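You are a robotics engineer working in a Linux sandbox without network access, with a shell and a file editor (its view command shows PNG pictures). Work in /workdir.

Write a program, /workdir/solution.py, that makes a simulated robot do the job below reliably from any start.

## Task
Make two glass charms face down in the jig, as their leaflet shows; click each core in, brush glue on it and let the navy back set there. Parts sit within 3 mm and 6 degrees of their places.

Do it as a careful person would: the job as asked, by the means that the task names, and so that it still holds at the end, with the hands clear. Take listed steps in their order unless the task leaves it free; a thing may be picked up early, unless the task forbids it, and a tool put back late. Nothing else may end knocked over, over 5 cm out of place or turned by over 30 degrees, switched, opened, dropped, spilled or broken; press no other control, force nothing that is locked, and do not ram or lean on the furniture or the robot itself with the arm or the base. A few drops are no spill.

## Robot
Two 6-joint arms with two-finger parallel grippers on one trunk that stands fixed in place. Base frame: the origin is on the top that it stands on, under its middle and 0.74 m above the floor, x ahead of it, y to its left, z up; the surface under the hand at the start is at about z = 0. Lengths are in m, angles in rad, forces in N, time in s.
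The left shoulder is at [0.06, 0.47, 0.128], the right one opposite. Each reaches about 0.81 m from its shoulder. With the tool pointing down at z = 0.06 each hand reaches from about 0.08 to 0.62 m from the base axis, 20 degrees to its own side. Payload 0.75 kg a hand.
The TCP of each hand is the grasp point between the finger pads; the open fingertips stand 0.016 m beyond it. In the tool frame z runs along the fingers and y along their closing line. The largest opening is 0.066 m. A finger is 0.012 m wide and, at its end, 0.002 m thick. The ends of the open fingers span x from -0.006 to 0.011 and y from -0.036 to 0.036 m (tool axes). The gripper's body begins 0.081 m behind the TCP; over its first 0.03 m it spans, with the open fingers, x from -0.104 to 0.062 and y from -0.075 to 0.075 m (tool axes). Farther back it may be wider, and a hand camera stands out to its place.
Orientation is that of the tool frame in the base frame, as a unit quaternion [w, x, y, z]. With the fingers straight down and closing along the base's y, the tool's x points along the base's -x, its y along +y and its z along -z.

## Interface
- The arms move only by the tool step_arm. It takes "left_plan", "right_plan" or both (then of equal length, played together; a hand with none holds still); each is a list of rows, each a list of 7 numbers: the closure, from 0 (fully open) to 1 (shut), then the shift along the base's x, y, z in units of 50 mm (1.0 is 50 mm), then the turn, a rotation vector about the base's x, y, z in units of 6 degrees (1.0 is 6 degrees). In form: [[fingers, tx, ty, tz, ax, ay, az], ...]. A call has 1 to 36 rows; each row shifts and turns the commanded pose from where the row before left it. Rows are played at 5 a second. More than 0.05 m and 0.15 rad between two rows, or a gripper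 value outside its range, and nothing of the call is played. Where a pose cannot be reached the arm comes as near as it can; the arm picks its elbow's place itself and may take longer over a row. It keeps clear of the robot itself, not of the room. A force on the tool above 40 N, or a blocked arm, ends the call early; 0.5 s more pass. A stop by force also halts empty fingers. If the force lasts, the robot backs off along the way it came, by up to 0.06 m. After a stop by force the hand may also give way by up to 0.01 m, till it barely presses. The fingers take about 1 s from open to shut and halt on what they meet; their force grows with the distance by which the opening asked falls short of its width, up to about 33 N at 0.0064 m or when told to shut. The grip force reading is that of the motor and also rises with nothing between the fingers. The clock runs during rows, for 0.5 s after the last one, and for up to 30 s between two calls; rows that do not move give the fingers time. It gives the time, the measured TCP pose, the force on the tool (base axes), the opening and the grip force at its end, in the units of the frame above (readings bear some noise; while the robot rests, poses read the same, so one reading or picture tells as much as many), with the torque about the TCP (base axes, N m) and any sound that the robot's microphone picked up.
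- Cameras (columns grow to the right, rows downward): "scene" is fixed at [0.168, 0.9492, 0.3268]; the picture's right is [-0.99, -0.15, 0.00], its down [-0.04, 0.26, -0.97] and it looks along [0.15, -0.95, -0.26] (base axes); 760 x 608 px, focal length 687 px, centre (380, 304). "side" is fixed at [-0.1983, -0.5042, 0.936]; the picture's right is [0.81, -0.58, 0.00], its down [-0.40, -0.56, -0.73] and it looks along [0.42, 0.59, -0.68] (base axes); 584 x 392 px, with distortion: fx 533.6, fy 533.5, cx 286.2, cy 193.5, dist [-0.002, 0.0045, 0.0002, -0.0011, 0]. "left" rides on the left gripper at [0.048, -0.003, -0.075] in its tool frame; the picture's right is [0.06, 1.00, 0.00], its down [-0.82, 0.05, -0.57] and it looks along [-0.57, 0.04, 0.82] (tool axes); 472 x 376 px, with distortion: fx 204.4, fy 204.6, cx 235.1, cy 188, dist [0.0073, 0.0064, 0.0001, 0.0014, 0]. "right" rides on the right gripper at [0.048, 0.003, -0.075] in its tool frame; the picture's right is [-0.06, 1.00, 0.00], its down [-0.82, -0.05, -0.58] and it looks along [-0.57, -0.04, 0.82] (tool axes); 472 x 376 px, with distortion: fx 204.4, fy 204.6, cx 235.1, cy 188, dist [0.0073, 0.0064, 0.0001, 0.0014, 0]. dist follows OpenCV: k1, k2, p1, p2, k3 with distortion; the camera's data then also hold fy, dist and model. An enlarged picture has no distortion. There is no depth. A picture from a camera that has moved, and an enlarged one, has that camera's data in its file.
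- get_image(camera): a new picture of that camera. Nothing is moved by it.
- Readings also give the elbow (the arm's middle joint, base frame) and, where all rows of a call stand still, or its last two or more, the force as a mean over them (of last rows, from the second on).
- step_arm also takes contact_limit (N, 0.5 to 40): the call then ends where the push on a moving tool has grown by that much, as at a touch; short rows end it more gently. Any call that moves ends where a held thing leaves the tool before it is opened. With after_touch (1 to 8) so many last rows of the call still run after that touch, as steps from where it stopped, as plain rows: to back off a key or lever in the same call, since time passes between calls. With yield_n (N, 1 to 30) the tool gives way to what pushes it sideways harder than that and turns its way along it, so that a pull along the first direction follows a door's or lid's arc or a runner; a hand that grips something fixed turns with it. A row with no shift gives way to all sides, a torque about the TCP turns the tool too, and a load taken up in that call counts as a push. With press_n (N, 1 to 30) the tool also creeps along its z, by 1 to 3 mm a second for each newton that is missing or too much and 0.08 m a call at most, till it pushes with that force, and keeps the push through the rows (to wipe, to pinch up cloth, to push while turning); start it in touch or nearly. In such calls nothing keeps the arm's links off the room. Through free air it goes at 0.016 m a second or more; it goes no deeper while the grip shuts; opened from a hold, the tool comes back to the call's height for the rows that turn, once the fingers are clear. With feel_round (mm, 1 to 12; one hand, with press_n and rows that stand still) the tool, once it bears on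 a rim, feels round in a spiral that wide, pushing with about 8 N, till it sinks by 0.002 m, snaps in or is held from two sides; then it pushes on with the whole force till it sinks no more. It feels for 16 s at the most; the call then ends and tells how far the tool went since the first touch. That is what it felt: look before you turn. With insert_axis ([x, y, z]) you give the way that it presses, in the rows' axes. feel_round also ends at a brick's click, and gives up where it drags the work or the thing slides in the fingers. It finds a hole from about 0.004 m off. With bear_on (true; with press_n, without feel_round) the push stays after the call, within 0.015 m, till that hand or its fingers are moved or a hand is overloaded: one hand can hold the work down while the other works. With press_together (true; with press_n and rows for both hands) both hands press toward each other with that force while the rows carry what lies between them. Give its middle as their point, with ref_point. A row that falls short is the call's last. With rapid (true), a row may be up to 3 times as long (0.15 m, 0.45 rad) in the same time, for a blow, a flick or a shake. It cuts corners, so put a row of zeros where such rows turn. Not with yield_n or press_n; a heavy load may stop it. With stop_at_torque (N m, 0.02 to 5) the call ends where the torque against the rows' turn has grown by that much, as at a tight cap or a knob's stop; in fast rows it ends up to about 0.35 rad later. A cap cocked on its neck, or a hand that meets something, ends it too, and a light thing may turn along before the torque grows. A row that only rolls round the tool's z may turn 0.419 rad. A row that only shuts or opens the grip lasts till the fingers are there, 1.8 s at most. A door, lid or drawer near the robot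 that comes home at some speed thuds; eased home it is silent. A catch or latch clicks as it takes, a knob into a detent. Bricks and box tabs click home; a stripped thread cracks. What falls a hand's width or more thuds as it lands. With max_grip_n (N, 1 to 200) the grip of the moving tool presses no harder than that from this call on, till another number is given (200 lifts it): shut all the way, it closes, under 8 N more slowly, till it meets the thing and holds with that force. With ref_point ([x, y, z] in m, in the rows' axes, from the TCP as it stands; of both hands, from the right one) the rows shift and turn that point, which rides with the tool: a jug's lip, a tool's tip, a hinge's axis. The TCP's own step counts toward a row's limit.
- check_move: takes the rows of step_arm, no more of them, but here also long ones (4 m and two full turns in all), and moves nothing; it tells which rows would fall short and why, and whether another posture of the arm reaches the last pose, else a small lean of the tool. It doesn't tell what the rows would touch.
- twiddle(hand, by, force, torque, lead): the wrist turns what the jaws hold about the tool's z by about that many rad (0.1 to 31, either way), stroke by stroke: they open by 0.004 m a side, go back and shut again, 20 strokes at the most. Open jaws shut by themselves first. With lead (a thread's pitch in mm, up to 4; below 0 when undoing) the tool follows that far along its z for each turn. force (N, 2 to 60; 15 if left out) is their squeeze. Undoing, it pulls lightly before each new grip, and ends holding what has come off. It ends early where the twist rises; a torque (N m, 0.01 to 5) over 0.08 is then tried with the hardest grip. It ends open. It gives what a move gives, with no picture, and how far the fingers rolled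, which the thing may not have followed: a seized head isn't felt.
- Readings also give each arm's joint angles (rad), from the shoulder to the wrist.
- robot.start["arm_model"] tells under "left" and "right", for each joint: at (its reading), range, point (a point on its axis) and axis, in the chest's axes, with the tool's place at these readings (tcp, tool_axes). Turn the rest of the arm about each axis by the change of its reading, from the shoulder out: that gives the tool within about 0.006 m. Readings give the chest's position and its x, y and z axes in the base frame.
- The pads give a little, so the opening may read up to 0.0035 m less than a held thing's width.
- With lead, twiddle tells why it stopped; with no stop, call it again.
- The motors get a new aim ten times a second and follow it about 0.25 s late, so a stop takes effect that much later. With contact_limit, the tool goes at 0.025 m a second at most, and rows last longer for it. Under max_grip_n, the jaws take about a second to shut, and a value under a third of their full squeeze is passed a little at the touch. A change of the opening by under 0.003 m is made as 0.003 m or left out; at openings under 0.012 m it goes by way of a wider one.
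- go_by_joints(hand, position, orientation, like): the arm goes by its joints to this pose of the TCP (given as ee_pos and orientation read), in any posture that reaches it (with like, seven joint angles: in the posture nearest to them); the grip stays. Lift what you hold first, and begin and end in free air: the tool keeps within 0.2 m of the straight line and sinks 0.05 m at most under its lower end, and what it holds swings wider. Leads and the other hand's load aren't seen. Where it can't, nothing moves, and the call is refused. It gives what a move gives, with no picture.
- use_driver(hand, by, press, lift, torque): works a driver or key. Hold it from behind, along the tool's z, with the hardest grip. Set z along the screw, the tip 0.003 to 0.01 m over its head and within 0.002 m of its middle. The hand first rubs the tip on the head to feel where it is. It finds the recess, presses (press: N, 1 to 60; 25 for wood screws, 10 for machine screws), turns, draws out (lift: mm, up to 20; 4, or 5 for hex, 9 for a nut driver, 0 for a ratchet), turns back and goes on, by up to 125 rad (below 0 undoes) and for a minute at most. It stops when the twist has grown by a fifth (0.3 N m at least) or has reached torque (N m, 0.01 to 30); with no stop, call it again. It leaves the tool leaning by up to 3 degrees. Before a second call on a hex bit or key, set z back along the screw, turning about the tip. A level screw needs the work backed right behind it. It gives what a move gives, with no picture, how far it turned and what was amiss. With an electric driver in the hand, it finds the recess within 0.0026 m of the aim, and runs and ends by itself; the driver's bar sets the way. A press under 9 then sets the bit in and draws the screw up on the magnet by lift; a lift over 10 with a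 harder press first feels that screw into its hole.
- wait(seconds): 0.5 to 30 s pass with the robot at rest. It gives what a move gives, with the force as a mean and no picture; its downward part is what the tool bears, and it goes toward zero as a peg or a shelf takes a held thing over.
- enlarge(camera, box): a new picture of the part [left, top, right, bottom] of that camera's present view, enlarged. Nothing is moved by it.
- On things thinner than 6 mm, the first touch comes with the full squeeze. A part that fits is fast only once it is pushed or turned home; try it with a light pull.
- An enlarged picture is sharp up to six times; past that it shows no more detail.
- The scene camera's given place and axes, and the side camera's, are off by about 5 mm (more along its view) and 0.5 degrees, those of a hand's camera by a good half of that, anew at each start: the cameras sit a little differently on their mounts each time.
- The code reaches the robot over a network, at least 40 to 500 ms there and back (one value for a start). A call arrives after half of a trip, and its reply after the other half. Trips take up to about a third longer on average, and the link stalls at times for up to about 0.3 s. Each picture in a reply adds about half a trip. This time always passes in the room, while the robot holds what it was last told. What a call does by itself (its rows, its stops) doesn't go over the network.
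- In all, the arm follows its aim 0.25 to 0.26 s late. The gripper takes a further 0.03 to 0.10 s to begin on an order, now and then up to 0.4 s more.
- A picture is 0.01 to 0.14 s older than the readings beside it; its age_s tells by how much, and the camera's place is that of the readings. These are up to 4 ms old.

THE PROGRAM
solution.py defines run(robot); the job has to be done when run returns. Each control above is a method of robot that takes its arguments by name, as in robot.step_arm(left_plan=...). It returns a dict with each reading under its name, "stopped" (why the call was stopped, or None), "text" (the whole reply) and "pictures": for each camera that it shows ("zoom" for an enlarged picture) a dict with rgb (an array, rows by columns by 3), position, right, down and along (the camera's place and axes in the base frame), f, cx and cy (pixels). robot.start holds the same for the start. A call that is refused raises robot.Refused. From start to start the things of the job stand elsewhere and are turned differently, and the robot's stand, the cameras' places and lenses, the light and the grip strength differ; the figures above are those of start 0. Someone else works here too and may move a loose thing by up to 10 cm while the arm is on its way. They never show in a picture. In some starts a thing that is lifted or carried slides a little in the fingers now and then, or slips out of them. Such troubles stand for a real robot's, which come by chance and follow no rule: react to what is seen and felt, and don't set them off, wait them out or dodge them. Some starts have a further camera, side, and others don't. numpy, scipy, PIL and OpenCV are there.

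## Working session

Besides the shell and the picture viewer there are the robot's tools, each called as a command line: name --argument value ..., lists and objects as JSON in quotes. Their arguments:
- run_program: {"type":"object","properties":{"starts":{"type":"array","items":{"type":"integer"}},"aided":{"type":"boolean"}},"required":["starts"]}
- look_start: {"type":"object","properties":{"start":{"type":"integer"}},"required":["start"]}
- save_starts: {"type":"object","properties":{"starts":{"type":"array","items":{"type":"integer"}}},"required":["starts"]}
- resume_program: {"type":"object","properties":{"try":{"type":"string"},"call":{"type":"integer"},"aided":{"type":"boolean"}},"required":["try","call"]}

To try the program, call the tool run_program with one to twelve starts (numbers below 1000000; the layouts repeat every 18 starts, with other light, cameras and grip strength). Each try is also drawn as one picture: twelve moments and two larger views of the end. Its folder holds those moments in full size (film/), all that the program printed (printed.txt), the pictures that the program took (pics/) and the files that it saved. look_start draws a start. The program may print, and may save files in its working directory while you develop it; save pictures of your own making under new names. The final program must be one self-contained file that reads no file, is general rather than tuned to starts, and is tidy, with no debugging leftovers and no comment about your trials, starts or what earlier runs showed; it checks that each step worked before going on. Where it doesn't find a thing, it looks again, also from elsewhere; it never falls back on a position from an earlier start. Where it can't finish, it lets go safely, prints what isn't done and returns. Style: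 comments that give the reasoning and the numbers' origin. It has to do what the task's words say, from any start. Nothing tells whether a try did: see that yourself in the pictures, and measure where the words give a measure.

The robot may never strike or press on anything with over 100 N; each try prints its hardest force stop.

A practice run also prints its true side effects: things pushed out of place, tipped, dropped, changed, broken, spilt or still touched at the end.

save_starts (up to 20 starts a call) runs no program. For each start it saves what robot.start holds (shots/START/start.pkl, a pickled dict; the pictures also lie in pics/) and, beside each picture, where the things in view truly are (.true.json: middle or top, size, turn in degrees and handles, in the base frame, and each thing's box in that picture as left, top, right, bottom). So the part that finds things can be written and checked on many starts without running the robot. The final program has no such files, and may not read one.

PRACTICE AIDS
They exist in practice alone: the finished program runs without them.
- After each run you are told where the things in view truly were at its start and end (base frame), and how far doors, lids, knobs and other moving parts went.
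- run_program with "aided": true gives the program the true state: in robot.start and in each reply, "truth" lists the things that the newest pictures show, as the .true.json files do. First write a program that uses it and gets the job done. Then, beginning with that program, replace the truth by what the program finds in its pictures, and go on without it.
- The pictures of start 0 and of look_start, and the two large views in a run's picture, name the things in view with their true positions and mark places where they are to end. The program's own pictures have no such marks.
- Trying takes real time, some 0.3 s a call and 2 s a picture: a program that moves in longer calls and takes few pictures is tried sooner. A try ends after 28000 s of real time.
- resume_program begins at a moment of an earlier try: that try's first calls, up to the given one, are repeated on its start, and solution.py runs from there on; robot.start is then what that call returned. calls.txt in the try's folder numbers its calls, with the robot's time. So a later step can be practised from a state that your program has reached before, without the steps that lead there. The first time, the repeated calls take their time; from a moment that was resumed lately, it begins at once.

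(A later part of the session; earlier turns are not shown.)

```bash
cd /workdir && wc -l src/*.py && cat mk.sh && cat src/10_core.py
```

```text
  377 src/10_core.py
  190 src/20_shapes.py
  162 src/30_find.py
  160 src/40_arm.py
   79 src/50_room.py
  284 src/60_bench.py
  394 src/70_job.py
 1646 total
#!/bin/bash
# usage: mk.sh exp/file.py   -> solution.py = src + dev wrapper + experiment
cd /workdir; cat src/[1-8]*.py tools/dev.py "$@" > solution.py; python -m py_compile solution.py && echo built
import cv2
import numpy as np
from scipy.ndimage import gaussian_filter1d, maximum_filter1d, uniform_filter1d
from scipy.spatial.transform import Rotation

MM = 0.001
DEG = np.pi / 180
X, Y, Z = np.eye(3)


# ---------------------------------------------------------------- geometry

def unit(v):
    v = np.asarray(v, float)
    return v / np.linalg.norm(v, axis=-1, keepdims=True)


def wrap(angle):
    return (angle + np.pi) % (2 * np.pi) - np.pi


def turn(vector):
    """The rotation matrix of a rotation vector."""
    return cv2.Rodrigues(np.array(vector, float))[0]


def turn_between(first, second):
    """The rotation vector, in base axes, that takes one orientation to another."""
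    return Rotation.from_matrix(second @ first.T).as_rotvec()


class Pose:
    """A frame: the orientation R and the origin p. `a @ b` chains frames or maps points."""

    def __init__(self, R=np.eye(3), p=(0, 0, 0)):
        self.R, self.p = R, np.array(p, float)

    def __matmul__(self, other):
        if isinstance(other, Pose):
            return Pose(self.R @ other.R, self.R @ other.p + self.p)
        return np.asarray(other) @ self.R.T + self.p

    def inverse(self):
        return Pose(self.R.T, -self.R.T @ self.p)

    def shifted(self, by):
        return Pose(self.R, self.p + by)

    def nudged(self, x):
        """Shifted by x[:3] and turned about its own origin by x[3:], both in base axes."""
        return Pose(turn(x[3:]) @ self.R, self.p + x[:3])

    @property
    def yaw(self):
        return np.arctan2(self.R[1, 0], self.R[0, 0])

    @property
    def slant(self):
        return np.arccos(np.clip(self.R[2, 2], -1, 1))


def flat(x, y, z, yaw=0.0):
    return Pose(turn(Z * yaw), (x, y, z))


def pointing(yaw, lean):
    """The tool's orientation: fingers down, leaning by `lean` toward the heading `yaw`.

    The closing line stays level, and the hand camera is on the side opposite to `yaw`.
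    """
    return turn(Z * yaw) @ turn(-Y * lean) @ np.diag([-1.0, 1, -1])


def least_squares(misfit, sigma, softness, start=None, rounds=5):
    """Gauss-Newton with a prior of width `sigma` about zero.

    Misfits beyond `softness` count less and less (Cauchy), as they are mostly wrong matches.
    """
    sigma = np.asarray(sigma, float)
    x = np.zeros(len(sigma)) if start is None else start / sigma
    for _ in range(rounds):
        r = misfit(x * sigma)
        J = np.stack([misfit((x + 1e-3 * e) * sigma) - r for e in np.eye(len(x))], 1) / 1e-3
        step = np.zeros(len(x))
        for _ in range(3):
            w = 1 / (1 + ((r + J @ step) / softness) ** 2) / softness ** 2
            H = J.T @ (w[:, None] * J) + np.eye(len(x))
            step = -np.linalg.solve(H, J.T @ (w * r) + x)
        x = x + step
    return x * sigma


class Chain:
    """The six joints of an arm, from robot.start["arm_model"]."""

    def __init__(self, start, hand):
        model, chest = start["arm_model"][hand], np.array(start["chest position"])
        ranges = np.array(model["range"])
        self.used = ranges[:, 1] > ranges[:, 0]
        self.low, self.high = ranges[self.used].T
        self.at = np.array(model["at"])[self.used]
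        self.points = np.array(model["point"])[self.used] + chest
        self.axes = unit(np.array(model["axis"])[self.used])
        self.tool = Pose(Rotation.from_matrix(np.array(model["tool_axes"]).T).as_matrix(),
                         model["tcp"] + chest)

    def links(self, q):
        """The tool's pose, and each joint's axis and point, at the angles q."""
        frame, axes, points = Pose(), [], []
        for axis, point, angle in zip(self.axes, self.points, q - self.at):
            axes.append(frame.R @ axis)
            points.append(frame @ point)
            R = turn(axis * angle)
            frame = frame @ Pose(R, point - R @ point)
        return frame @ self.tool, np.array(axes), np.array(points)

    def forward(self, q):
        return self.links(q)[0]

    def inverse(self, goal, q):
        """The angles near q that put the tool at `goal`, or None if there are none."""
        q = np.array(q, float)
        for _ in range(40):
            tool, axes, points = self.links(q)
            error = np.r_[goal.p - tool.p, turn_between(tool.R, goal.R)]
            if np.abs(error).max() < 1e-6:
                return q
            J = np.vstack([np.cross(axes, tool.p - points).T, axes.T])
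            step = np.linalg.solve(J.T @ J + 1e-6 * np.eye(6), J.T @ error)
            q += step / max(1, np.abs(step).max() / 0.3)
        return None

    def refined(self, tool, q):
        """Read angles are rounded more coarsely than the read pose; this makes them agree."""
        finer = self.inverse(tool, q)
        return q if finer is None else finer


class Model:
    """Where the hand and its camera truly are when the motors read certain angles.

    The readings are wrong by a constant angle at each joint, the arm's foot isn't quite level
    and the camera sits a little off its mount. `errors` holds the camera's shift and turn (6),
    the angles of joints 2 to 6 and the foot's tilt (2). An error of joint 1 would turn
    everything alike, so it doesn't matter.
    """
    # The robot's description gives about 3 mm and 0.3 degrees for the camera, and up to
    # 6 degrees for the hand; most of that arises in the three light wrist joints.
    SPREAD = np.r_[[3 * MM] * 3, [0.4 * DEG] * 3, [0.4 * DEG] * 2, [3 * DEG] * 3, [0.5 * DEG] * 2]

    def __init__(self, start):
        self.chain = Chain(start, "left")
        self.given_mount = self.chain.tool.inverse() @ given_pose(start["pictures"]["left"])
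        self.set(np.zeros(len(self.SPREAD)))

    def set(self, errors):
        pivot, tilt = self.chain.points[0], turn([*errors[11:13], 0])
        self.mount = self.given_mount.nudged(errors[:6])
        self.offsets = np.r_[0, errors[6:11]]
        self.foot = Pose(tilt, pivot - tilt @ pivot)

    def hand(self, q):
        return self.foot @ self.chain.forward(q + self.offsets)

    def camera(self, q):
        return self.hand(q) @ self.mount


def given_pose(picture):
    axes = np.array([picture["right"], picture["down"], picture["along"]]).T
    return Pose(Rotation.from_matrix(axes).as_matrix(), picture["position"])


# ---------------------------------------------------------------- pictures

class View:
    """One picture of the hand camera, with the joint angles and the opening it was taken at."""

    def __init__(self, picture, model, q, gap):
        self.model, self.gap, self.f = model, gap, picture["f"]
        # The given centre counts from the picture's corner, arrays from the first pixel's middle.
        self.centre = np.array([picture["cx"], picture["cy"]]) - 0.5
        rgb = np.asarray(picture["rgb"])
        if "dist" in picture:
            lens = np.array([[self.f, 0, self.centre[0]], [0, self.f, self.centre[1]], [0, 0, 1]])
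            given = lens.copy()
            given[1, 1] = picture["fy"]
            rgb = cv2.undistort(rgb, given, np.array(picture["dist"], float), None, lens)
        self.rgb = cv2.GaussianBlur(rgb.astype(np.float32), (0, 0), 0.9)
        self.size = np.array(rgb.shape[1::-1])
        self.q = model.chain.refined(given_pose(picture) @ model.given_mount.inverse(), q)

    @property
    def camera(self):
        return self.model.camera(self.q)

    @property
    def hand(self):
        return self.model.hand(self.q)

    def pixels(self, camera, points):
        local = (points - camera.p) @ camera.R
        return self.centre + self.f * local[..., :2] / np.maximum(local[..., 2:], 5 * MM)

    def sample(self, uv):
        uv = uv.astype(np.float32)
        return cv2.remap(self.rgb, uv[..., 0], uv[..., 1], cv2.INTER_CUBIC,
                         borderMode=cv2.BORDER_REPLICATE).clip(0, 255)

    def inside(self, uv, margin=8):
        return ((uv > margin) & (uv < self.size - 1 - margin)).all(-1)

    def free(self, uv, margin=1.5 * MM):
        """Which of these pixels lie in the picture and are not behind a finger."""
        free = self.inside(uv)
        for side in (-1, 1):
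            corners = self.pixels(self.model.mount, finger_corners(side, self.gap))
            # The finger fills the angle that its three outline edges enclose.
            middle, hidden = (corners[0] + corners[3]) / 2, True
            for a, b in zip(corners[:-1], corners[1:]):
                across = unit([b[1] - a[1], a[0] - b[0]])
                across *= np.sign((middle - a) @ across)
                hidden = hidden & ((uv - a) @ across > -margin * self.f / 0.1)
            free &= ~hidden
        return free


class Outline:
    """Points on the edges of a thing, in its own frame.

    Each has the edge's direction, a direction across it, and the change of log colour
    expected when crossing that way (zero for any change). Such ratios don't depend on
    exposure or colour cast.
    """

    def __init__(self, points, along, across, change):
        self.columns = [np.broadcast_to(np.array(c, float), np.shape(points))
                        for c in (points, along, across, change)]
        self.points, self.along, self.across, self.change = self.columns

    def __add__(self, other):
        return Outline(*map(np.concatenate, zip(self.columns, other.columns)))

    def __getitem__(self, chosen):
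        return Outline(*(column[chosen] for column in self.columns))

    def __len__(self):
        return len(self.points)

    def placed(self, pose):
        return Outline(pose @ self.points, self.along @ pose.R.T, self.across @ pose.R.T, self.change)

    def facing(self, eye):
        """How much the wall under each point faces the eye, from -1 to 1."""
        return (unit(eye - self.points) * self.across).sum(1)


def spokes(count):
    angles = np.arange(count) * 2 * np.pi / count
    return np.stack([np.cos(angles), np.sin(angles), 0 * angles], 1)


def circle(radius, z, change, count=72):
    out = spokes(count)
    return Outline(radius * out + z * Z, np.cross(Z, out), out, change)


def segment(a, b, across, change, count):
    share = np.linspace(0.1, 0.9, count)[:, None]
    return Outline(a + share * (b - a), unit(b - a), across, change)


class Matches:
    """For each point of an outline, the edge that a picture shows within `reach` pixels."""
    FAINT, CLEAR = 0.05, 0.2     # relative colour changes: grain makes the first, an edge the second

    def __init__(self, view, camera, outline, reach, masked=True):
        uv = view.pixels(camera, outline.points)
        seen = view.free(uv) if masked else view.inside(uv)
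        if seen.sum() < 6:
            raise Unseen()
        outline, uv = outline[seen], uv[seen]
        along = unit(view.pixels(camera, outline.points + 1e-4 * outline.along) - uv)
        normals = along[:, ::-1] * [1, -1]
        across = view.pixels(camera, outline.points + 1e-4 * outline.across) - uv
        normals *= np.where((normals * across).sum(1) < 0, -1, 1)[:, None]
        steps = np.arange(-reach - 1.5, reach + 1.6, 0.5)
        line = uv[:, None] + steps[:, None] * normals[:, None]
        # Averaging along the edge takes out the grain.
        colours = sum(view.sample(line + k * along[:, None]) for k in (-1.5, 0, 1.5)) / 3
        level = uniform_filter1d(colours, 17, axis=1, mode="nearest")[:, 2:-2] + 10
        change = (colours[:, 4:] - colours[:, :-4]) / level
        length = np.linalg.norm(outline.change, axis=1)[:, None]
        score = np.where(length > 0, (change * outline.change[:, None]).sum(2) / (length + 1e-9),
                         0.6 * np.linalg.norm(change, axis=2))
        steps = steps[2:-2]
        peak = (score[:, 1:-1] >= score[:, :-2]) & (score[:, 1:-1] >= score[:, 2:])
        weighed = score[:, 1:-1] * peak * np.exp(-0.5 * (steps[1:-1] / reach) ** 2)
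        k, rows = weighed.argmax(1) + 1, np.arange(len(uv))
        before, best, after = (score[rows, k + i] for i in (-1, 0, 1))
        self.found = weighed.max(1) > self.FAINT
        self.shift = self.found * (steps[k] + 0.25 * (before - after) / np.minimum(before - 2 * best + after, -1e-9))
        self.view, self.points, self.uv, self.normals = view, outline.points, uv, normals
        self.steps, self.profile = steps, np.tanh(score.clip(0) / self.CLEAR)

    def moved(self, camera):
        """How many pixels the points move across their edges with another pose of the camera."""
        return ((self.view.pixels(camera, self.points) - self.uv) * self.normals).sum(1)

    def misfit(self, camera):
        return (self.moved(camera) - self.shift) * self.found

    def votes(self, moved, blur):
        """For each row of point shifts, the sum of the edge strengths that they land on."""
        profile = maximum_filter1d(self.profile, 1 + 2 * int(blur), axis=1)
        profile = np.pad(gaussian_filter1d(profile, blur, axis=1), ((0, 0), (1, 1)))
        at = np.clip(np.round((moved - self.steps[0]) * 2).astype(int) + 1, 0, profile.shape[1] - 1)
        return profile[np.arange(len(profile)), at].sum(1)


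class Unseen(Exception):
    """Too little of an outline lies in a picture."""


def spread(across, up, tilt, yaw=0.0):
    """How far off a guess may be: mm sideways and up, degrees of tilt and of turn."""
    return np.array([across * MM, across * MM, up * MM, tilt * DEG, tilt * DEG, yaw * DEG]) + 1e-6


class Fit:
    """The pose near `guess` at which a thing's outline lies on the edges in the views.

    `outline` gives the edges that are sharp from an eye's place. Many trial poses vote first,
    so that a pattern or a neighbour's edge can't lead astray; least squares then finish.
    `support` is the share of the outline that has an edge at the end.
    """
    TRIALS = np.random.default_rng(0).normal(size=(2500, 6))

    def __init__(self, views, outline, guess, doubt, axes=np.eye(3)):
        self.cameras, self.pose, self.support, self.matches = [v.camera for v in views], guess, 0.0, []
        self.views, self.outline = views, outline
        basis = np.kron(np.eye(2), axes) * doubt
        self.posed = lambda x: guess.nudged(basis @ x)
        try:
            x = self.vote(self.vote(self.vote(np.zeros(6), 1), 0.35), 0.12)
            for reach in (4, 2.5):
                self.match(x, reach)
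                x = least_squares(self.misfit, np.ones(6), reach / 4, x, 2)
        except Unseen:
            return
        self.pose = self.posed(x)
        self.on_edge = np.concatenate([m.found for m in self.matches]) & (np.abs(self.misfit(x)) < 1.2)
        self.support = self.on_edge.mean()

    def eyes(self, x):
        back = self.posed(x).inverse()
        return [back @ camera for camera in self.cameras]

    def match(self, x, reach):
        self.matches = [Matches(view, eye, self.outline(eye.p), reach) for view, eye in zip(self.views, self.eyes(x))]

    def misfit(self, x):
        return np.concatenate([m.misfit(eye) for m, eye in zip(self.matches, self.eyes(x))])

    def vote(self, x, width):
        def slopes():
            ahead = [self.eyes(x + 0.01 * e) for e in np.eye(6)]
            return [np.stack([m.moved(eyes[i]) for eyes in ahead]) / 0.01 for i, m in enumerate(self.matches)]
        self.match(x, 1)
        scatter = width * max(np.linalg.norm(s, axis=0).max() for s in slopes())
        if scatter < 0.7:
            return x
        self.match(x, np.ceil(2.5 * scatter) + 1)
        trials = width * self.TRIALS
        votes = sum(m.votes(trials @ s, max(scatter / 4, 1)) for m, s in zip(self.matches, slopes()))
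        votes /= sum(len(m.points) for m in self.matches)
        return x + trials[np.argmax(votes - 0.008 * ((x + trials) ** 2).sum(1))]
```

```bash
cd /workdir && cat src/20_shapes.py src/30_find.py
```

```text
# ---------------------------------------------------------------- shapes
# Lengths are measured from pictures of the things, in mm.

LIGHTER = np.ones(3)

# A finger's inner face in the tool frame, y counted outward from half the opening: a point
# 25 mm up its back, the two corners of its tip, and a point 25 mm up its front.
FINGER = np.array([[13.4, 13.0, -10.1], [8.6, -0.1, 14.9], [-1.35, -0.1, 15.05], [-10.25, 2.3, -9.95]]) * MM
FINGER_END = 1.8 * MM    # thickness of the tip
PAD_CORNER, PAD_WIDTH = np.array([9.3, 0, 15.8]) * MM, 11 * MM    # the corner on the camera's side
FINGERTIPS = PAD_CORNER - PAD_WIDTH / 2 * X                       # the middle of their ends

NEST_Y = 40 * MM         # the nests' middles along the jig
NEST_TOP = 20 * MM


def finger_corners(side, gap):
    return (FINGER + Y * gap / 2) * [1, side, 1]


def grip_point(lean, height):
    """The middle of the pads at this height over their lowest corner, in the tool frame."""
    back = min(height / max(np.sin(abs(lean)), 1e-6), PAD_WIDTH) / 2
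    up = (height - back * np.sin(abs(lean))) / np.cos(lean)
    return PAD_CORNER - [back if lean >= 0 else PAD_WIDTH - back, 0, up]


def finger_points(gap):
    """Points on the fingers' last 25 mm, in the tool frame."""
    half = gap / 2 / MM
    rings = [(15.8, -1.7, 9.5, 2), (11, -3.5, 10, 4.2), (5, -5.5, 11, 7), (-10, -10.5, 13.5, 13)]
    return np.array([(x, side * (half + y), z) for z, front, back, thick in rings for side in (-1, 1)
                     for x in np.linspace(front, back, 4) for y in (0, thick)]) * MM


# The gripper's body, with the motor's box and the camera (the robot's description and pictures).
BODY_POINTS = np.array([(x, y, z) for x in np.linspace(-115, 65, 10) for y in np.linspace(-75, 75, 9)
                        for z in (-81, -135)] + [(x, y, z) for x in (-20, 28) for y, z in (
                            (-105, -115), (-60, -45), (0, -45), (60, -45), (105, -115))]) * MM


def finger_outline(gap):
    edges = []
    for side in (-1, 1):
        back, near, far, front = finger_corners(side, gap)
        edges += [segment(near + side * FINGER_END * Y, back, X, LIGHTER, 16),
                  segment(near, far, -side * Y, LIGHTER, 12),
                  segment(far, front, -side * Y, LIGHTER, 16)]
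    return sum(edges[1:], edges[0])


def jig_outline(eye, empty=True):
    """The jig's edges that turn away from the eye: there no wall or shadow lies beside them."""
    edges = []
    for side in (-1, 1):
        nest = Pose(p=side * NEST_Y * Y)
        rim = circle(29.8 * MM, 19.5 * MM, -LIGHTER, 90).placed(nest)
        edges.append(rim[rim.facing(eye) < -0.05])
        if empty:
            hole = circle(16.35 * MM, 20.4 * MM, LIGHTER, 60).placed(nest)
            edges.append(hole[hole.facing(eye) > 0.05])
    corners = np.array([[1, 1, 1], [-1, 1, 1], [-1, -1, 1], [1, -1, 1]]) * [39.9, 79.9, 11.0] * MM
    for a, b in zip(corners, np.roll(corners, -1, 0)):
        edge = segment(a, b, np.cross(unit(b - a), Z), [-0.1, 0.5, 0.8], 24)   # brown to grey
        passing = edge.points + (eye - edge.points) * (NEST_TOP - a[2]) / (eye[2] - a[2])
        clear = np.hypot(passing[:, 0], np.abs(passing[:, 1]) - NEST_Y) > 32 * MM
        edges.append(edge[clear & (edge.facing(eye) < -0.03)])
    return sum(edges[1:], edges[0])


def board_outline(eye):
    """Where a board's green mat meets its wooden border."""
    corners = np.array([[1, 1, 1], [-1, 1, 1], [-1, -1, 1], [1, -1, 1]]) * [103, 65.3, 8] * MM
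    edges = [segment(a, b, np.cross(unit(b - a), Z), [1, 0.6, 0.3], 20)
             for a, b in zip(corners, np.roll(corners, -1, 0))]
    return sum(edges[1:], edges[0])


BEZEL_RADIUS, BEZEL_HEIGHT, BEZEL_MOUTH, BEZEL_LIP = np.array([21.5, 7.8, 20.12, 17.2]) * MM
TAB_TOP = 7.3 * MM
PINS = 24.3 * MM * spokes(8)[1::2]     # around each nest; they leave a bezel 0.8 mm of play


def passing(points, eye, z):
    """How far from the z axis the lines of sight to these points cross the height z."""
    at = points + (eye - points) * (z - points[:, 2:]) / (eye[2] - points[:, 2:])
    return np.hypot(at[:, 0], at[:, 1])


def rim_outline(eye):
    """Both edges of a bezel's top. Polished brass is bright or dark as the light falls."""
    return circle(BEZEL_RADIUS, BEZEL_HEIGHT, 0, 96) + circle(BEZEL_MOUTH, BEZEL_HEIGHT, 0, 96)


class Part:
    """A kind of round part. Its frame is in the middle of its wall's foot.

    `seat` is the frame's height over the nest when the part is in place, and `stand` its place
    on the left board; the right board is the mirror image.
    """
    dome, force = 0.0, 4      # a card buckles under a hard grip

    def __init__(self, name, radius, height, seat, stand=(0, 0, 0)):
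        self.name, self.radius, self.height, self.seat = name, radius * MM, height * MM, seat * MM
        self.stand = np.array(stand) * MM
        self.points = self.radius * spokes(24) + self.height * Z

    def place(self, side):
        return self.stand * [1, side, 1]

    def outline(self, eye):
        """The far half of the top edge and the near half of the foot."""
        top, foot = circle(self.radius, self.height, 0), circle(self.radius, 0, 0)
        return top[top.facing(eye) < 0] + foot[foot.facing(eye) > 0]


class Bezel(Part):
    """The brass ring. Its x axis runs along its tab."""
    force = 12

    def __init__(self):
        super().__init__("bezel", BEZEL_RADIUS / MM, BEZEL_HEIGHT / MM, 0)
        tab = np.array([(27, 0), (33, -5), (33, 5), (38, -4), (38, 4), (40.5, 0)]) * MM
        self.points = np.vstack([self.points, np.c_[tab, [TAB_TOP] * len(tab)]])

    def outline(self, eye):
        foot, lip = circle(BEZEL_RADIUS, 0, 0), circle(BEZEL_LIP, 1.2 * MM, 0)
        return (rim_outline(eye) + foot[passing(foot.points, eye, BEZEL_HEIGHT) > BEZEL_RADIUS + 0.5 * MM]
                + lip[passing(lip.points, eye, BEZEL_HEIGHT) < BEZEL_MOUTH - 0.5 * MM])


class Glass(Part):
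    """Clear but for a pale ring at its rim; its dome hangs under its frame."""
    dome = 5 * MM

    def outline(self, eye):
        return super().outline(eye) + circle(18.1 * MM, self.height, 0)


BEZEL = Bezel()
GLASS = Glass("glass", 19.2, 2, 1.3, (-75, 35, 19))
PICTURE = Part("picture", 19.1, 1, 3.5, (5, -35, 18))
CORE = Part("core", 19, 3, 6, (5, 35, 18))      # it sinks by 1 mm when it clicks
BACK = Part("back", 19, 1, 8, (77, -35, 18))
DISCS = [GLASS, PICTURE, CORE, BACK]

# The brush and its holder share a frame while it stands there: on the table under their middle.
BRUSH_ON_BOARD = Pose(p=np.array([71, -35, 0]) * MM)
SAMPLE_ON_BOARD = Pose(p=np.array([74, 38, 0]) * MM)     # a finished charm, at the same place on the left
BRUSH_GRIP = 70 * MM
BRUSH_RADIUS, BRUSH_TIP, BRUSH_TOP, HOLDER_RADIUS, HOLDER_TOP = np.array([8, 14, 122, 17, 44]) * MM


def flanks(eye, low, high):
    """The two straight edges of an upright cylinder or cone; its ends are (radius, height)."""
    angle, half = np.arctan2(eye[1], eye[0]), np.arccos(low[0] / np.hypot(eye[0], eye[1]))
    left, right = (segment(low[0] * out + low[1] * Z, high[0] * out + high[1] * Z, out, 0, 24)
                   for out in (turn(Z * (angle + half)) @ X, turn(Z * (angle - half)) @ X))
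    return left + right


def band(eye, radius, z, change):
    """The near half of a ring at which an upright cylinder changes colour, going up."""
    ring = circle(radius, z, change, 48)
    ring = ring[ring.facing(eye) > 0.3]
    return Outline(ring.points, ring.along, Z, change)


def holder_outline(eye):
    foot, top = circle(HOLDER_RADIUS, 8 * MM, [-0.2, 1, 0.8]), circle(HOLDER_RADIUS, HOLDER_TOP, 0)
    sight = unit((top.points - eye)[:, :2])
    beside_brush = np.abs(sight[:, 0] * eye[1] - sight[:, 1] * eye[0]) > BRUSH_RADIUS + 1.5 * MM
    return (foot[foot.facing(eye) > 0] + top[beside_brush | (top.facing(eye) > 0)]
            + flanks(eye, (HOLDER_RADIUS, 8 * MM), (HOLDER_RADIUS, HOLDER_TOP)))


def standing_brush_outline(eye):
    """The blue handle with its pale label."""
    return (flanks(eye, (8.1 * MM, HOLDER_TOP), (8.1 * MM, BRUSH_TOP))
            + band(eye, 8.15 * MM, 62.1 * MM, [1, 0.6, 0.3]))


def held_brush_outline(eye):
    """Below the fingers: the label's end, the blue handle, the golden ferrule and the grey bristles."""
    bristles, ferrule, neck, shoulder, label = np.array(
        [[3.35, 18.2], [3.45, 25.1], [4.5, 38.1], [7.95, 41.5], [8.05, 62.1]]) * MM
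    return (flanks(eye, bristles, ferrule) + flanks(eye, ferrule, neck) + flanks(eye, shoulder, label)
            + band(eye, *ferrule, [0.2, 0, -1]) + band(eye, *neck, [-1, -0.3, 0.7]) + band(eye, *label, [1, 0.6, 0.3]))


# ---------------------------------------------------------------- finding things

# Tones (see `tones`) against the grey table's.
GREY, BROWN, CORK, GREEN = (0, 0, 0), (-0.5, 0.25, 0.15), (0, 0.25, 0.4), (-0.4, -0.2, 0.15)
WHITE, WOOD, BRASS = (0.6, 0, 0), (0.1, 0.15, 0.3), (-0.4, 0.2, 0.5)
DISC_TONES = {GLASS: (-0.35, 0, 0.15), PICTURE: WHITE, CORE: (0.45, 0.07, 0.27), BACK: (-0.15, 0, -0.03)}


def tones(rgb):
    """Log brightness, redness and yellowness: light and colour cast only add to these."""
    r, g, b = np.moveaxis(np.log(np.asarray(rgb, np.float32) + 8), -1, 0)
    return np.stack([(r + g + b) / 3, r - g, g - b], -1)


class Map:
    """What the views show of the level plane at height z, seen from straight above."""

    def __init__(self, views, z, low, high, step):
        self.low, self.step = np.array(low[:2], float), step
        xs, ys = (np.arange(a, b, step) for a, b in zip(low[:2], high[:2]))
        self.points = np.stack(np.meshgrid(xs, ys, [z], indexing="ij"), -1)[:, :, 0]
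        total, weights = 0, 0
        for view in views:
            camera = view.camera
            uv, ray = view.pixels(camera, self.points), camera.p - self.points
            free = view.free(uv) & (ray @ camera.R[:, 2] < 0)
            if not free.any():
                continue
            seen = tones(view.sample(uv))
            # Near and steep views show the plane best.
            weight = free * (ray[..., 2] ** 3 / (ray ** 2).sum(-1) ** 2) ** 4
            seen[..., 0] -= np.median(seen[free][:, 0])   # each picture has its own exposure
            total, weights = total + seen * weight[..., None], weights + weight
        weights = weights + np.zeros(self.points.shape[:2])
        self.seen = weights > 0
        self.tones = (total / np.maximum(weights, 1e-30)[..., None] + np.zeros(3)).astype(np.float32)
        if self.seen.any():
            self.tones[~self.seen] = np.median(self.tones[self.seen], 0)

    def match(self, drawing, radius, yaws, where=True):
        """The pose at which a drawing fits best, and their correlation there."""
        half = int(radius / self.step) + 1
        line = np.arange(-half, half + 1) * self.step
        grid = np.stack(np.meshgrid(line, line, [0], indexing="ij"), -1)[:, :, 0]
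        # Shadows change the brightness, so the colours count more.
        weights = np.float32([0.4, 1, 1])
        image = cv2.copyMakeBorder(self.tones * weights, *[half] * 4, cv2.BORDER_REPLICATE)
        best = (None, -1)
        for yaw in yaws:
            local = grid @ turn(Z * yaw) / MM
            drawn = np.full(grid.shape, np.nan, np.float32)
            for area, tone in drawing(local[..., 0], local[..., 1]):
                drawn[area] = tone
            mask = np.isfinite(drawn[..., 0]).astype(np.float32)
            drawn = np.nan_to_num(drawn - np.nanmean(drawn, (0, 1))) * weights
            sums = cv2.filter2D(np.dstack([image, (image ** 2).sum(-1)]), -1, mask)
            # A small floor under the variance keeps blank stretches from matching by chance.
            variance = sums[..., 3] - (sums[..., :3] ** 2).sum(-1) / mask.sum() + 0.002 * mask.sum()
            product = sum(cv2.filter2D(image[..., c], -1, drawn[..., c]) for c in range(3))
            score = (product / np.sqrt(variance * (drawn ** 2).sum()))[half:-half, half:-half]
            score = np.where(where & self.seen, score, -1)
            at = np.unravel_index(score.argmax(), score.shape)
            if score[at] > best[1]:
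                best = (flat(*self.points[at][:2], 0, yaw), score[at])
        return best

    def rings(self, radius):
        """For each place, the share of a circle around it along which an edge runs."""
        slopes = np.gradient(self.tones * np.float32([0.6, 1, 1]), self.step / MM, axis=(0, 1))
        # Squared as complex numbers, slopes that rise and fall across the same line are alike.
        edges = ((slopes[0] + 1j * slopes[1]) ** 2).sum(-1)
        edges *= cv2.erode(self.seen.astype(np.uint8), np.ones((3, 3))) / (np.abs(edges) + 0.03 ** 2)
        half = int((radius + 2 * MM) / self.step)
        line = np.arange(-half, half + 1) * self.step
        around = line[:, None] + 1j * line
        ring = np.exp(-0.5 * ((np.abs(around) - radius) / (0.7 * MM)) ** 2)
        kernel = ring * np.exp(2j * np.angle(around)) / ring.sum()
        return sum(cv2.filter2D(part(edges).astype(np.float32), -1, part(kernel).astype(np.float32),
                                borderType=cv2.BORDER_CONSTANT) for part in (np.real, np.imag))


def jig_drawing(x, y):
    nest = np.hypot(x, np.abs(y) - NEST_Y / MM)
    return [((np.abs(x) < 50) & (np.abs(y) < 80), GREY), ((np.abs(x) < 40) & (np.abs(y) < 80), BROWN),
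            ((nest > 16.5) & (nest < 30), CORK)]


def board_drawing(side, lying):
    """A board (side 1: the left one) with those of its discs that still lie on it."""
    def drawing(x, y):
        areas = [((np.abs(x) < 113) & (np.abs(y) < 76), GREY), ((np.abs(x) < 107.5) & (np.abs(y) < 70), WOOD),
                 ((np.abs(x) < 102) & (np.abs(y) < 64.5), GREEN),
                 (np.hypot(x - 74, y - side * 38) < 30, np.nan)]      # the sample, or the brush
        for disc, tone in DISC_TONES.items():
            place = disc.place(side) / MM
            away = np.hypot(x - place[0], y - place[1])
            areas += [(away < 24, np.nan)] + [(away < 17, tone)] * (disc in lying)
        return areas
    return drawing


def bezel_drawing(x, y):
    away = np.hypot(x, y)
    return [(away < 28, GREY), ((away > 17.25) & (away < 21.5), BRASS)]


def leaflet_drawing(x, y):
    """The foot of the leaflet, which is 0.42 m wide and leans away."""
    return [((np.abs(x) < 16) & (np.abs(y) < 200), GREY), ((x > 0) & (x < 16) & (np.abs(y) < 200), WHITE)]


def tones_at(view, points):
    """The tones at these points, and which of them the view shows."""
    uv = view.pixels(view.camera, points)
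    return tones(view.sample(uv.reshape(-1, uv.shape[-2], 2))).reshape(points.shape), view.free(uv)


def find_tab(views, bezel):
    """The bezel's pose with x along its dark brown tab, and how clearly the tab stands out."""
    # Points down the middle of the stem and the head, and how far beside them the tab ends.
    reach, half = np.array([[23.5, 26, 28.5, 31, 34, 35, 38], [4, 4.5, 5, 5, 7, 7.5, 6.5]]) * MM
    local = np.stack([np.stack([reach, k * half + j * MM, 0 * reach + TAB_TOP], 1)
                      for k, j in ((-1, 0), (0, -1), (0, 1), (1, 0))])
    points = np.stack([bezel @ Pose(turn(Z * a * DEG)) @ local for a in range(360)])
    total, count = 0, 0
    for view in views:
        seen, free = tones_at(view, points)
        # The table and the jig are lighter than the tab, and the mat is greener.
        pale, free = seen @ [1, -1.5, 0], free.all(1)
        # It differs from both sides; the edge of a shadow or a board differs from one only.
        contrast = np.minimum(pale[:, 0], pale[:, 3]) - pale[:, 1:3].mean(1)
        total, count = total + (contrast.clip(0, 0.6) * free).sum(1), count + free.sum(1)
    score = gaussian_filter1d(total / np.maximum(count, 4), 2, mode="wrap")
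    return bezel @ Pose(turn(Z * score.argmax() * DEG)), score.max()


def features(view, pose, height):
    radii = np.array([12, 14, 16, 17.3, 18.55])[:, None, None] * MM
    seen, free = tones_at(view, pose @ (radii * spokes(90) + height * Z))
    seen = seen[:, free.all(0)]
    grain = np.abs(np.diff(seen[:3, :, 0], axis=1)).mean()
    step = np.median(np.linalg.norm(seen[4] - seen[3], axis=1))
    return np.median(seen[1:3, :, 2]), np.median(seen[4, :, 2]), grain, step


def fit_resting(views, part, place):
    """The best fit of a part near a place, be it level or leaning on something."""
    # The table, a board, the jig's base, and its nests or a pedestal.
    levels = np.array([0, 8, 12, 19]) * MM
    guesses = [flat(*place[:2], level + part.dome * (level < 19 * MM)) for level in levels]
    guesses += [Pose(turn(axis * tilt), (*place[:2], level + part.radius * np.sin(tilt) + part.dome / 3))
                for tilt in (13 * DEG, 26 * DEG) for level in levels[:3] for axis in spokes(8)]
    best = None
    for guess in guesses:
        fit = Fit(views, part.outline, guess, spread(3, 1.5, 2.5))
        if best is None or fit.support > best.support:
            best = fit
        if best.support > 0.88:
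            break
    return Fit(views, part.outline, best.pose, spread(1, 1.5, 2))
```

```bash
cd /workdir && cat src/40_arm.py src/50_room.py
```

```text
# ---------------------------------------------------------------- the arm

class Trouble(Exception):
    """Something went otherwise than planned."""


class Dropped(Trouble):
    """The held thing has left the fingers."""


class Lost(Trouble):
    """A trouble that trying again won't mend."""


class Missing(Trouble):
    """A thing isn't where it was last seen."""


def read_pose(reply, hand):
    return Pose(Rotation.from_quat(np.roll(reply[hand + "_orientation"], -1)).as_matrix(),
                reply[hand + "_ee_pos"])


class Arm:
    """The left arm. The poses that go in and out are true ones, not the motors' readings."""
    OPEN = 66 * MM
    GRID = 0.1 * MM      # the commanded position is kept to this step, so rows are whole steps

    def __init__(self, robot):
        self.robot, self.model, self.closure = robot, Model(robot.start), 0.0
        self.chain, self.snaps = self.model.chain, 0
        # What each joint loses when it turns round (rad); a first figure that each lift corrects.
        self.slack = np.array([0, 27, 15, 0, 7, 0]) * 1e-3
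        self.take(robot.start)

    def take(self, reply):
        self.reply, self.gap = reply, reply["left_finger_gap"]
        self.snaps += "snap" in str(reply.get("heard"))
        self.q = self.chain.refined(read_pose(reply, "left"),
                                    np.array(reply["left_joint angles"])[self.chain.used])

    @property
    def hand(self):
        return self.model.hand(self.q)

    def outward(self, point):
        """The heading from the shoulder to a point."""
        away = point - self.chain.points[0]
        return np.arctan2(away[1], away[0])

    def angles(self, goal):
        """The readings that belong to a pose with the elbow up, or None if it is out of reach."""
        heading = self.outward(goal.p)
        roll = np.arctan2(-goal.R[0, 1], goal.R[1, 1]) - heading
        q = self.chain.inverse(self.model.foot.inverse() @ goal, [-heading, 0.2, 1.5, 0, 1.4, wrap(roll)])
        if q is None:
            return None
        q = wrap(q - self.model.offsets)
        return q if (q > self.chain.low + 0.08).all() and (q < self.chain.high - 0.08).all() else None

    def play(self, poses, turning=True, **options):
        """Rows that lead from the first of these commanded poses through the others."""
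        places = np.round(np.array([pose.p - poses[0].p for pose in poses]) / self.GRID) * self.GRID
        rows = [[self.closure, *(shift / (50 * MM)), *(turning * turn_between(a.R, b.R) / (6 * DEG))]
                for shift, a, b in zip(np.diff(places, axis=0), poses, poses[1:])]
        for first in range(0, len(rows), 36):
            self.take(self.robot.step_arm(left_plan=np.array(rows[first:first + 36]).tolist(), **options))
            if "left the tool" in (self.reply["stopped"] or ""):
                raise Dropped("the held thing has left the fingers")
            if self.reply["stopped"]:
                return False
        return True

    def shift(self, *legs, **options):
        """Moves without turning; each leg is a shift and the number of rows for it."""
        steps = [np.zeros(3)] + [np.asarray(by) / rows for by, rows in legs for _ in range(rows)]
        return self.play([Pose(p=p) for p in np.cumsum(steps, 0)], False, **options)

    def follow(self, way):
        """Goes through these joint angles, in rows of 30 mm and 0.12 rad at most."""
        poses = [self.chain.forward(way[0])]
        for a, b in zip(way, way[1:]):
            fine = [self.chain.forward(q) for q in np.linspace(a, b, 9)]
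            length = sum(max(np.linalg.norm(v.p - u.p) / 0.03, np.linalg.norm(turn_between(u.R, v.R)) / 0.12)
                         for u, v in zip(fine, fine[1:]))
            poses += [self.chain.forward(q) for q in np.linspace(a, b, int(length) + 2)[1:]]
        if not self.play(poses):
            raise Trouble("the arm was stopped on its way: " + str(self.reply["stopped"]))

    def open(self, gap=OPEN, rows=3):
        self.closure = 1 - gap / self.OPEN
        self.shift((np.zeros(3), rows))

    def shut(self, force):
        self.closure = 1.0
        self.shift((np.zeros(3), 1), max_grip_n=force)

    def look(self, point=None, width=None):
        """A picture: the whole of it, or so wide a stretch around a point."""
        if point is None:
            reply = self.robot.get_image(camera="left")
        else:
            whole = self.robot.start["pictures"]["left"]
            size = np.array(np.shape(whole["rgb"])[1::-1], float)
            local = self.model.camera(self.q).inverse() @ point
            box = size * np.clip(whole["f"] * width / local[2] / size[1], 1 / 6, 1)
            middle = [whole["cx"], whole["cy"]] + whole["f"] * local[:2] / local[2]
            corner = np.clip(middle - box / 2, 0, size - box)
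            reply = self.robot.enlarge(camera="left", box=np.r_[corner, corner + box].tolist())
        return View(next(iter(reply["pictures"].values())), self.model, self.q, self.gap)

    def come_down(self, by):
        """Shifts by this much, ending in a slow, slanted descent.

        The joints stick anywhere within some millimetres of their command. Coming from the
        same side each time, with every joint still moving, they stop within about 0.4 mm.
        """
        sideways = unit(np.cross(Z, self.hand.p - self.chain.points[0]))
        run_up = 20 * MM * Z + 7 * MM * sideways
        last = 3 * MM * unit(run_up)
        if not self.shift((by + run_up, 2), (last - run_up, 3), (-last, 12), (np.zeros(3), 3)):
            raise Trouble("the hand met something: " + str(self.reply["stopped"]))

    def settle(self, point, place, within, tries=7):
        """Brings a point of the hand down to a place; returns by how much it still misses."""
        earlier = 0
        for attempt in range(tries):
            miss = place - self.hand @ point
            if attempt and np.linalg.norm(miss / within) < 1 + 0.1 * attempt:
                break
            if attempt > 2 and max(miss[2], earlier) < -2.5 * MM:
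                raise Trouble("the hand rests on something")
            earlier = miss[2]
            # Later misses are mostly scatter, so they are only partly made up for.
            self.come_down(miss * (1 if attempt < 2 else 0.6))
        return place - self.hand @ point

    def rise(self, by):
        """Goes straight up after a descent.

        Left alone, the wrist would start before the stickier shoulder and elbow and drag the
        fingertips 5 mm sideways. So each joint's slack is taken up first, the shoulder's
        with a little to spare: by itself it lifts nearly straight.
        """
        start, q = self.chain.forward(self.q), self.q
        way = [q]
        for height in np.linspace(0, by, 2 + int(by / (6 * MM)))[1:]:
            step = self.chain.inverse(start.shifted(height * Z), way[-1])
            if step is None:
                break
            way.append(step)
        sense = np.sign(way[-1] - q)
        slack = sense * (self.slack + [0, 0.004, 0, 0, 0, 0])
        way = [q, q + slack / 2] + [step + slack for step in way]
        if not self.play([self.chain.forward(step) for step in way]):
            raise Trouble("the hand was held back: " + str(self.reply["stopped"]))
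        lost = np.clip((way[-1] - self.q) * sense, self.slack / 2, self.slack * 1.5)
        self.slack += 0.3 * (lost - self.slack)


# ---------------------------------------------------------------- knowing the room

# Places and leans of the tool from which the hand camera sees the whole work top.
SURVEY = [(0.28, 0.08, 0.24, 0), (0.17, 0.10, 0.25, 0), (0.19, 0.30, 0.25, 0),
          (0.30, 0.36, 0.25, 0), (0.39, 0.33, 0.25, 10), (0.35, 0.10, 0.25, 15)]
TOP_LOW, TOP_HIGH = (0.02, -0.24), (0.62, 0.62)
# Looks at the jig: headings and leans that turn each wrist joint over a wide range, and distances
# from which it fills the picture. The close ones come last, when the errors are roughly known.
JIG_LOOKS = [(0, -15, 0.21), (-90, -20, 0.21), (-140, 5, 0.21), (-170, -20, 0.19), (-100, 10, 0.21),
             (-45, -25, 0.19), (5, 10, 0.21), (50, -20, 0.19), (90, 0, 0.19), (20, -5, 0.16),
             (-50, 10, 0.18), (-70, -5, 0.15)]


class Block:
    """Something standing on the table: a rectangle with a rounded border, up to a height."""

    def __init__(self, pose, half, radius, top):
        self.back, self.half, self.radius, self.top = pose.inverse(), np.array(half) * MM, radius * MM, top * MM

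    def distance(self, points):
        local = self.back @ points
        beside = np.linalg.norm((np.abs(local[..., :2]) - self.half).clip(0), axis=-1) - self.radius
        return np.maximum(beside, local[..., 2] - self.top)


class Slope:
    """The leaflets, which stand in a row and lean back by 32 degrees."""

    def __init__(self, foot):
        self.foot, self.out = foot.p, foot.R @ [-np.cos(32 * DEG), 0, np.sin(32 * DEG)]

    def distance(self, points):
        return (points - self.foot) @ self.out


def clearance(obstacles, points):
    return min(obstacle.distance(points).min() for obstacle in obstacles)


class Calibration:
    """Learns the arm's errors, and where the jig and the boards lie, from their edges in pictures."""

    def __init__(self, model):
        self.model, self.x = model, np.zeros(len(Model.SPREAD))
        self.first, self.edges, self.fingers = [], [], []

    def add_thing(self, guess):
        self.first.append(guess)
        self.x = np.r_[self.x, 0, 0, 0]
        return len(self.first) - 1

    def pose(self, thing, x=None):
        along, across, yaw = (self.x if x is None else x)[len(Model.SPREAD):].reshape(-1, 3)[thing]
        return self.first[thing].nudged(np.array([along, across, 0, 0, 0, yaw]))

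    def misfit(self, x):
        self.model.set(x)
        # The arm's own scatter blurs the things' edges, but not the fingers'.
        return np.concatenate([m.misfit(self.pose(thing, x).inverse() @ m.view.camera) / 3
                               for thing, m in self.edges] + [m.misfit(self.model.mount) for m in self.fingers])

    def adjust(self, softness, rounds=3):
        """Fits all edges so far; returns their median misfit."""
        sigma = np.r_[Model.SPREAD, [0.03, 0.03, 0.1] * len(self.first)]
        self.x = least_squares(self.misfit, sigma, softness, self.x, rounds)
        return np.median(np.abs(self.misfit(self.x)))

    def add_view(self, thing, view, outline, guess, doubt):
        fit = Fit([view], outline, guess, doubt)
        if fit.support > 0.6:
            self.edges.append((thing, fit.matches[0]))
        return fit.support > 0.6

    def add_fingers(self, view):
        for reach in (16, 8, 4, 2.5):
            self.fingers = [Matches(view, self.model.mount, finger_outline(view.gap), reach, masked=False)]
            self.adjust(reach / 4, 2)
```

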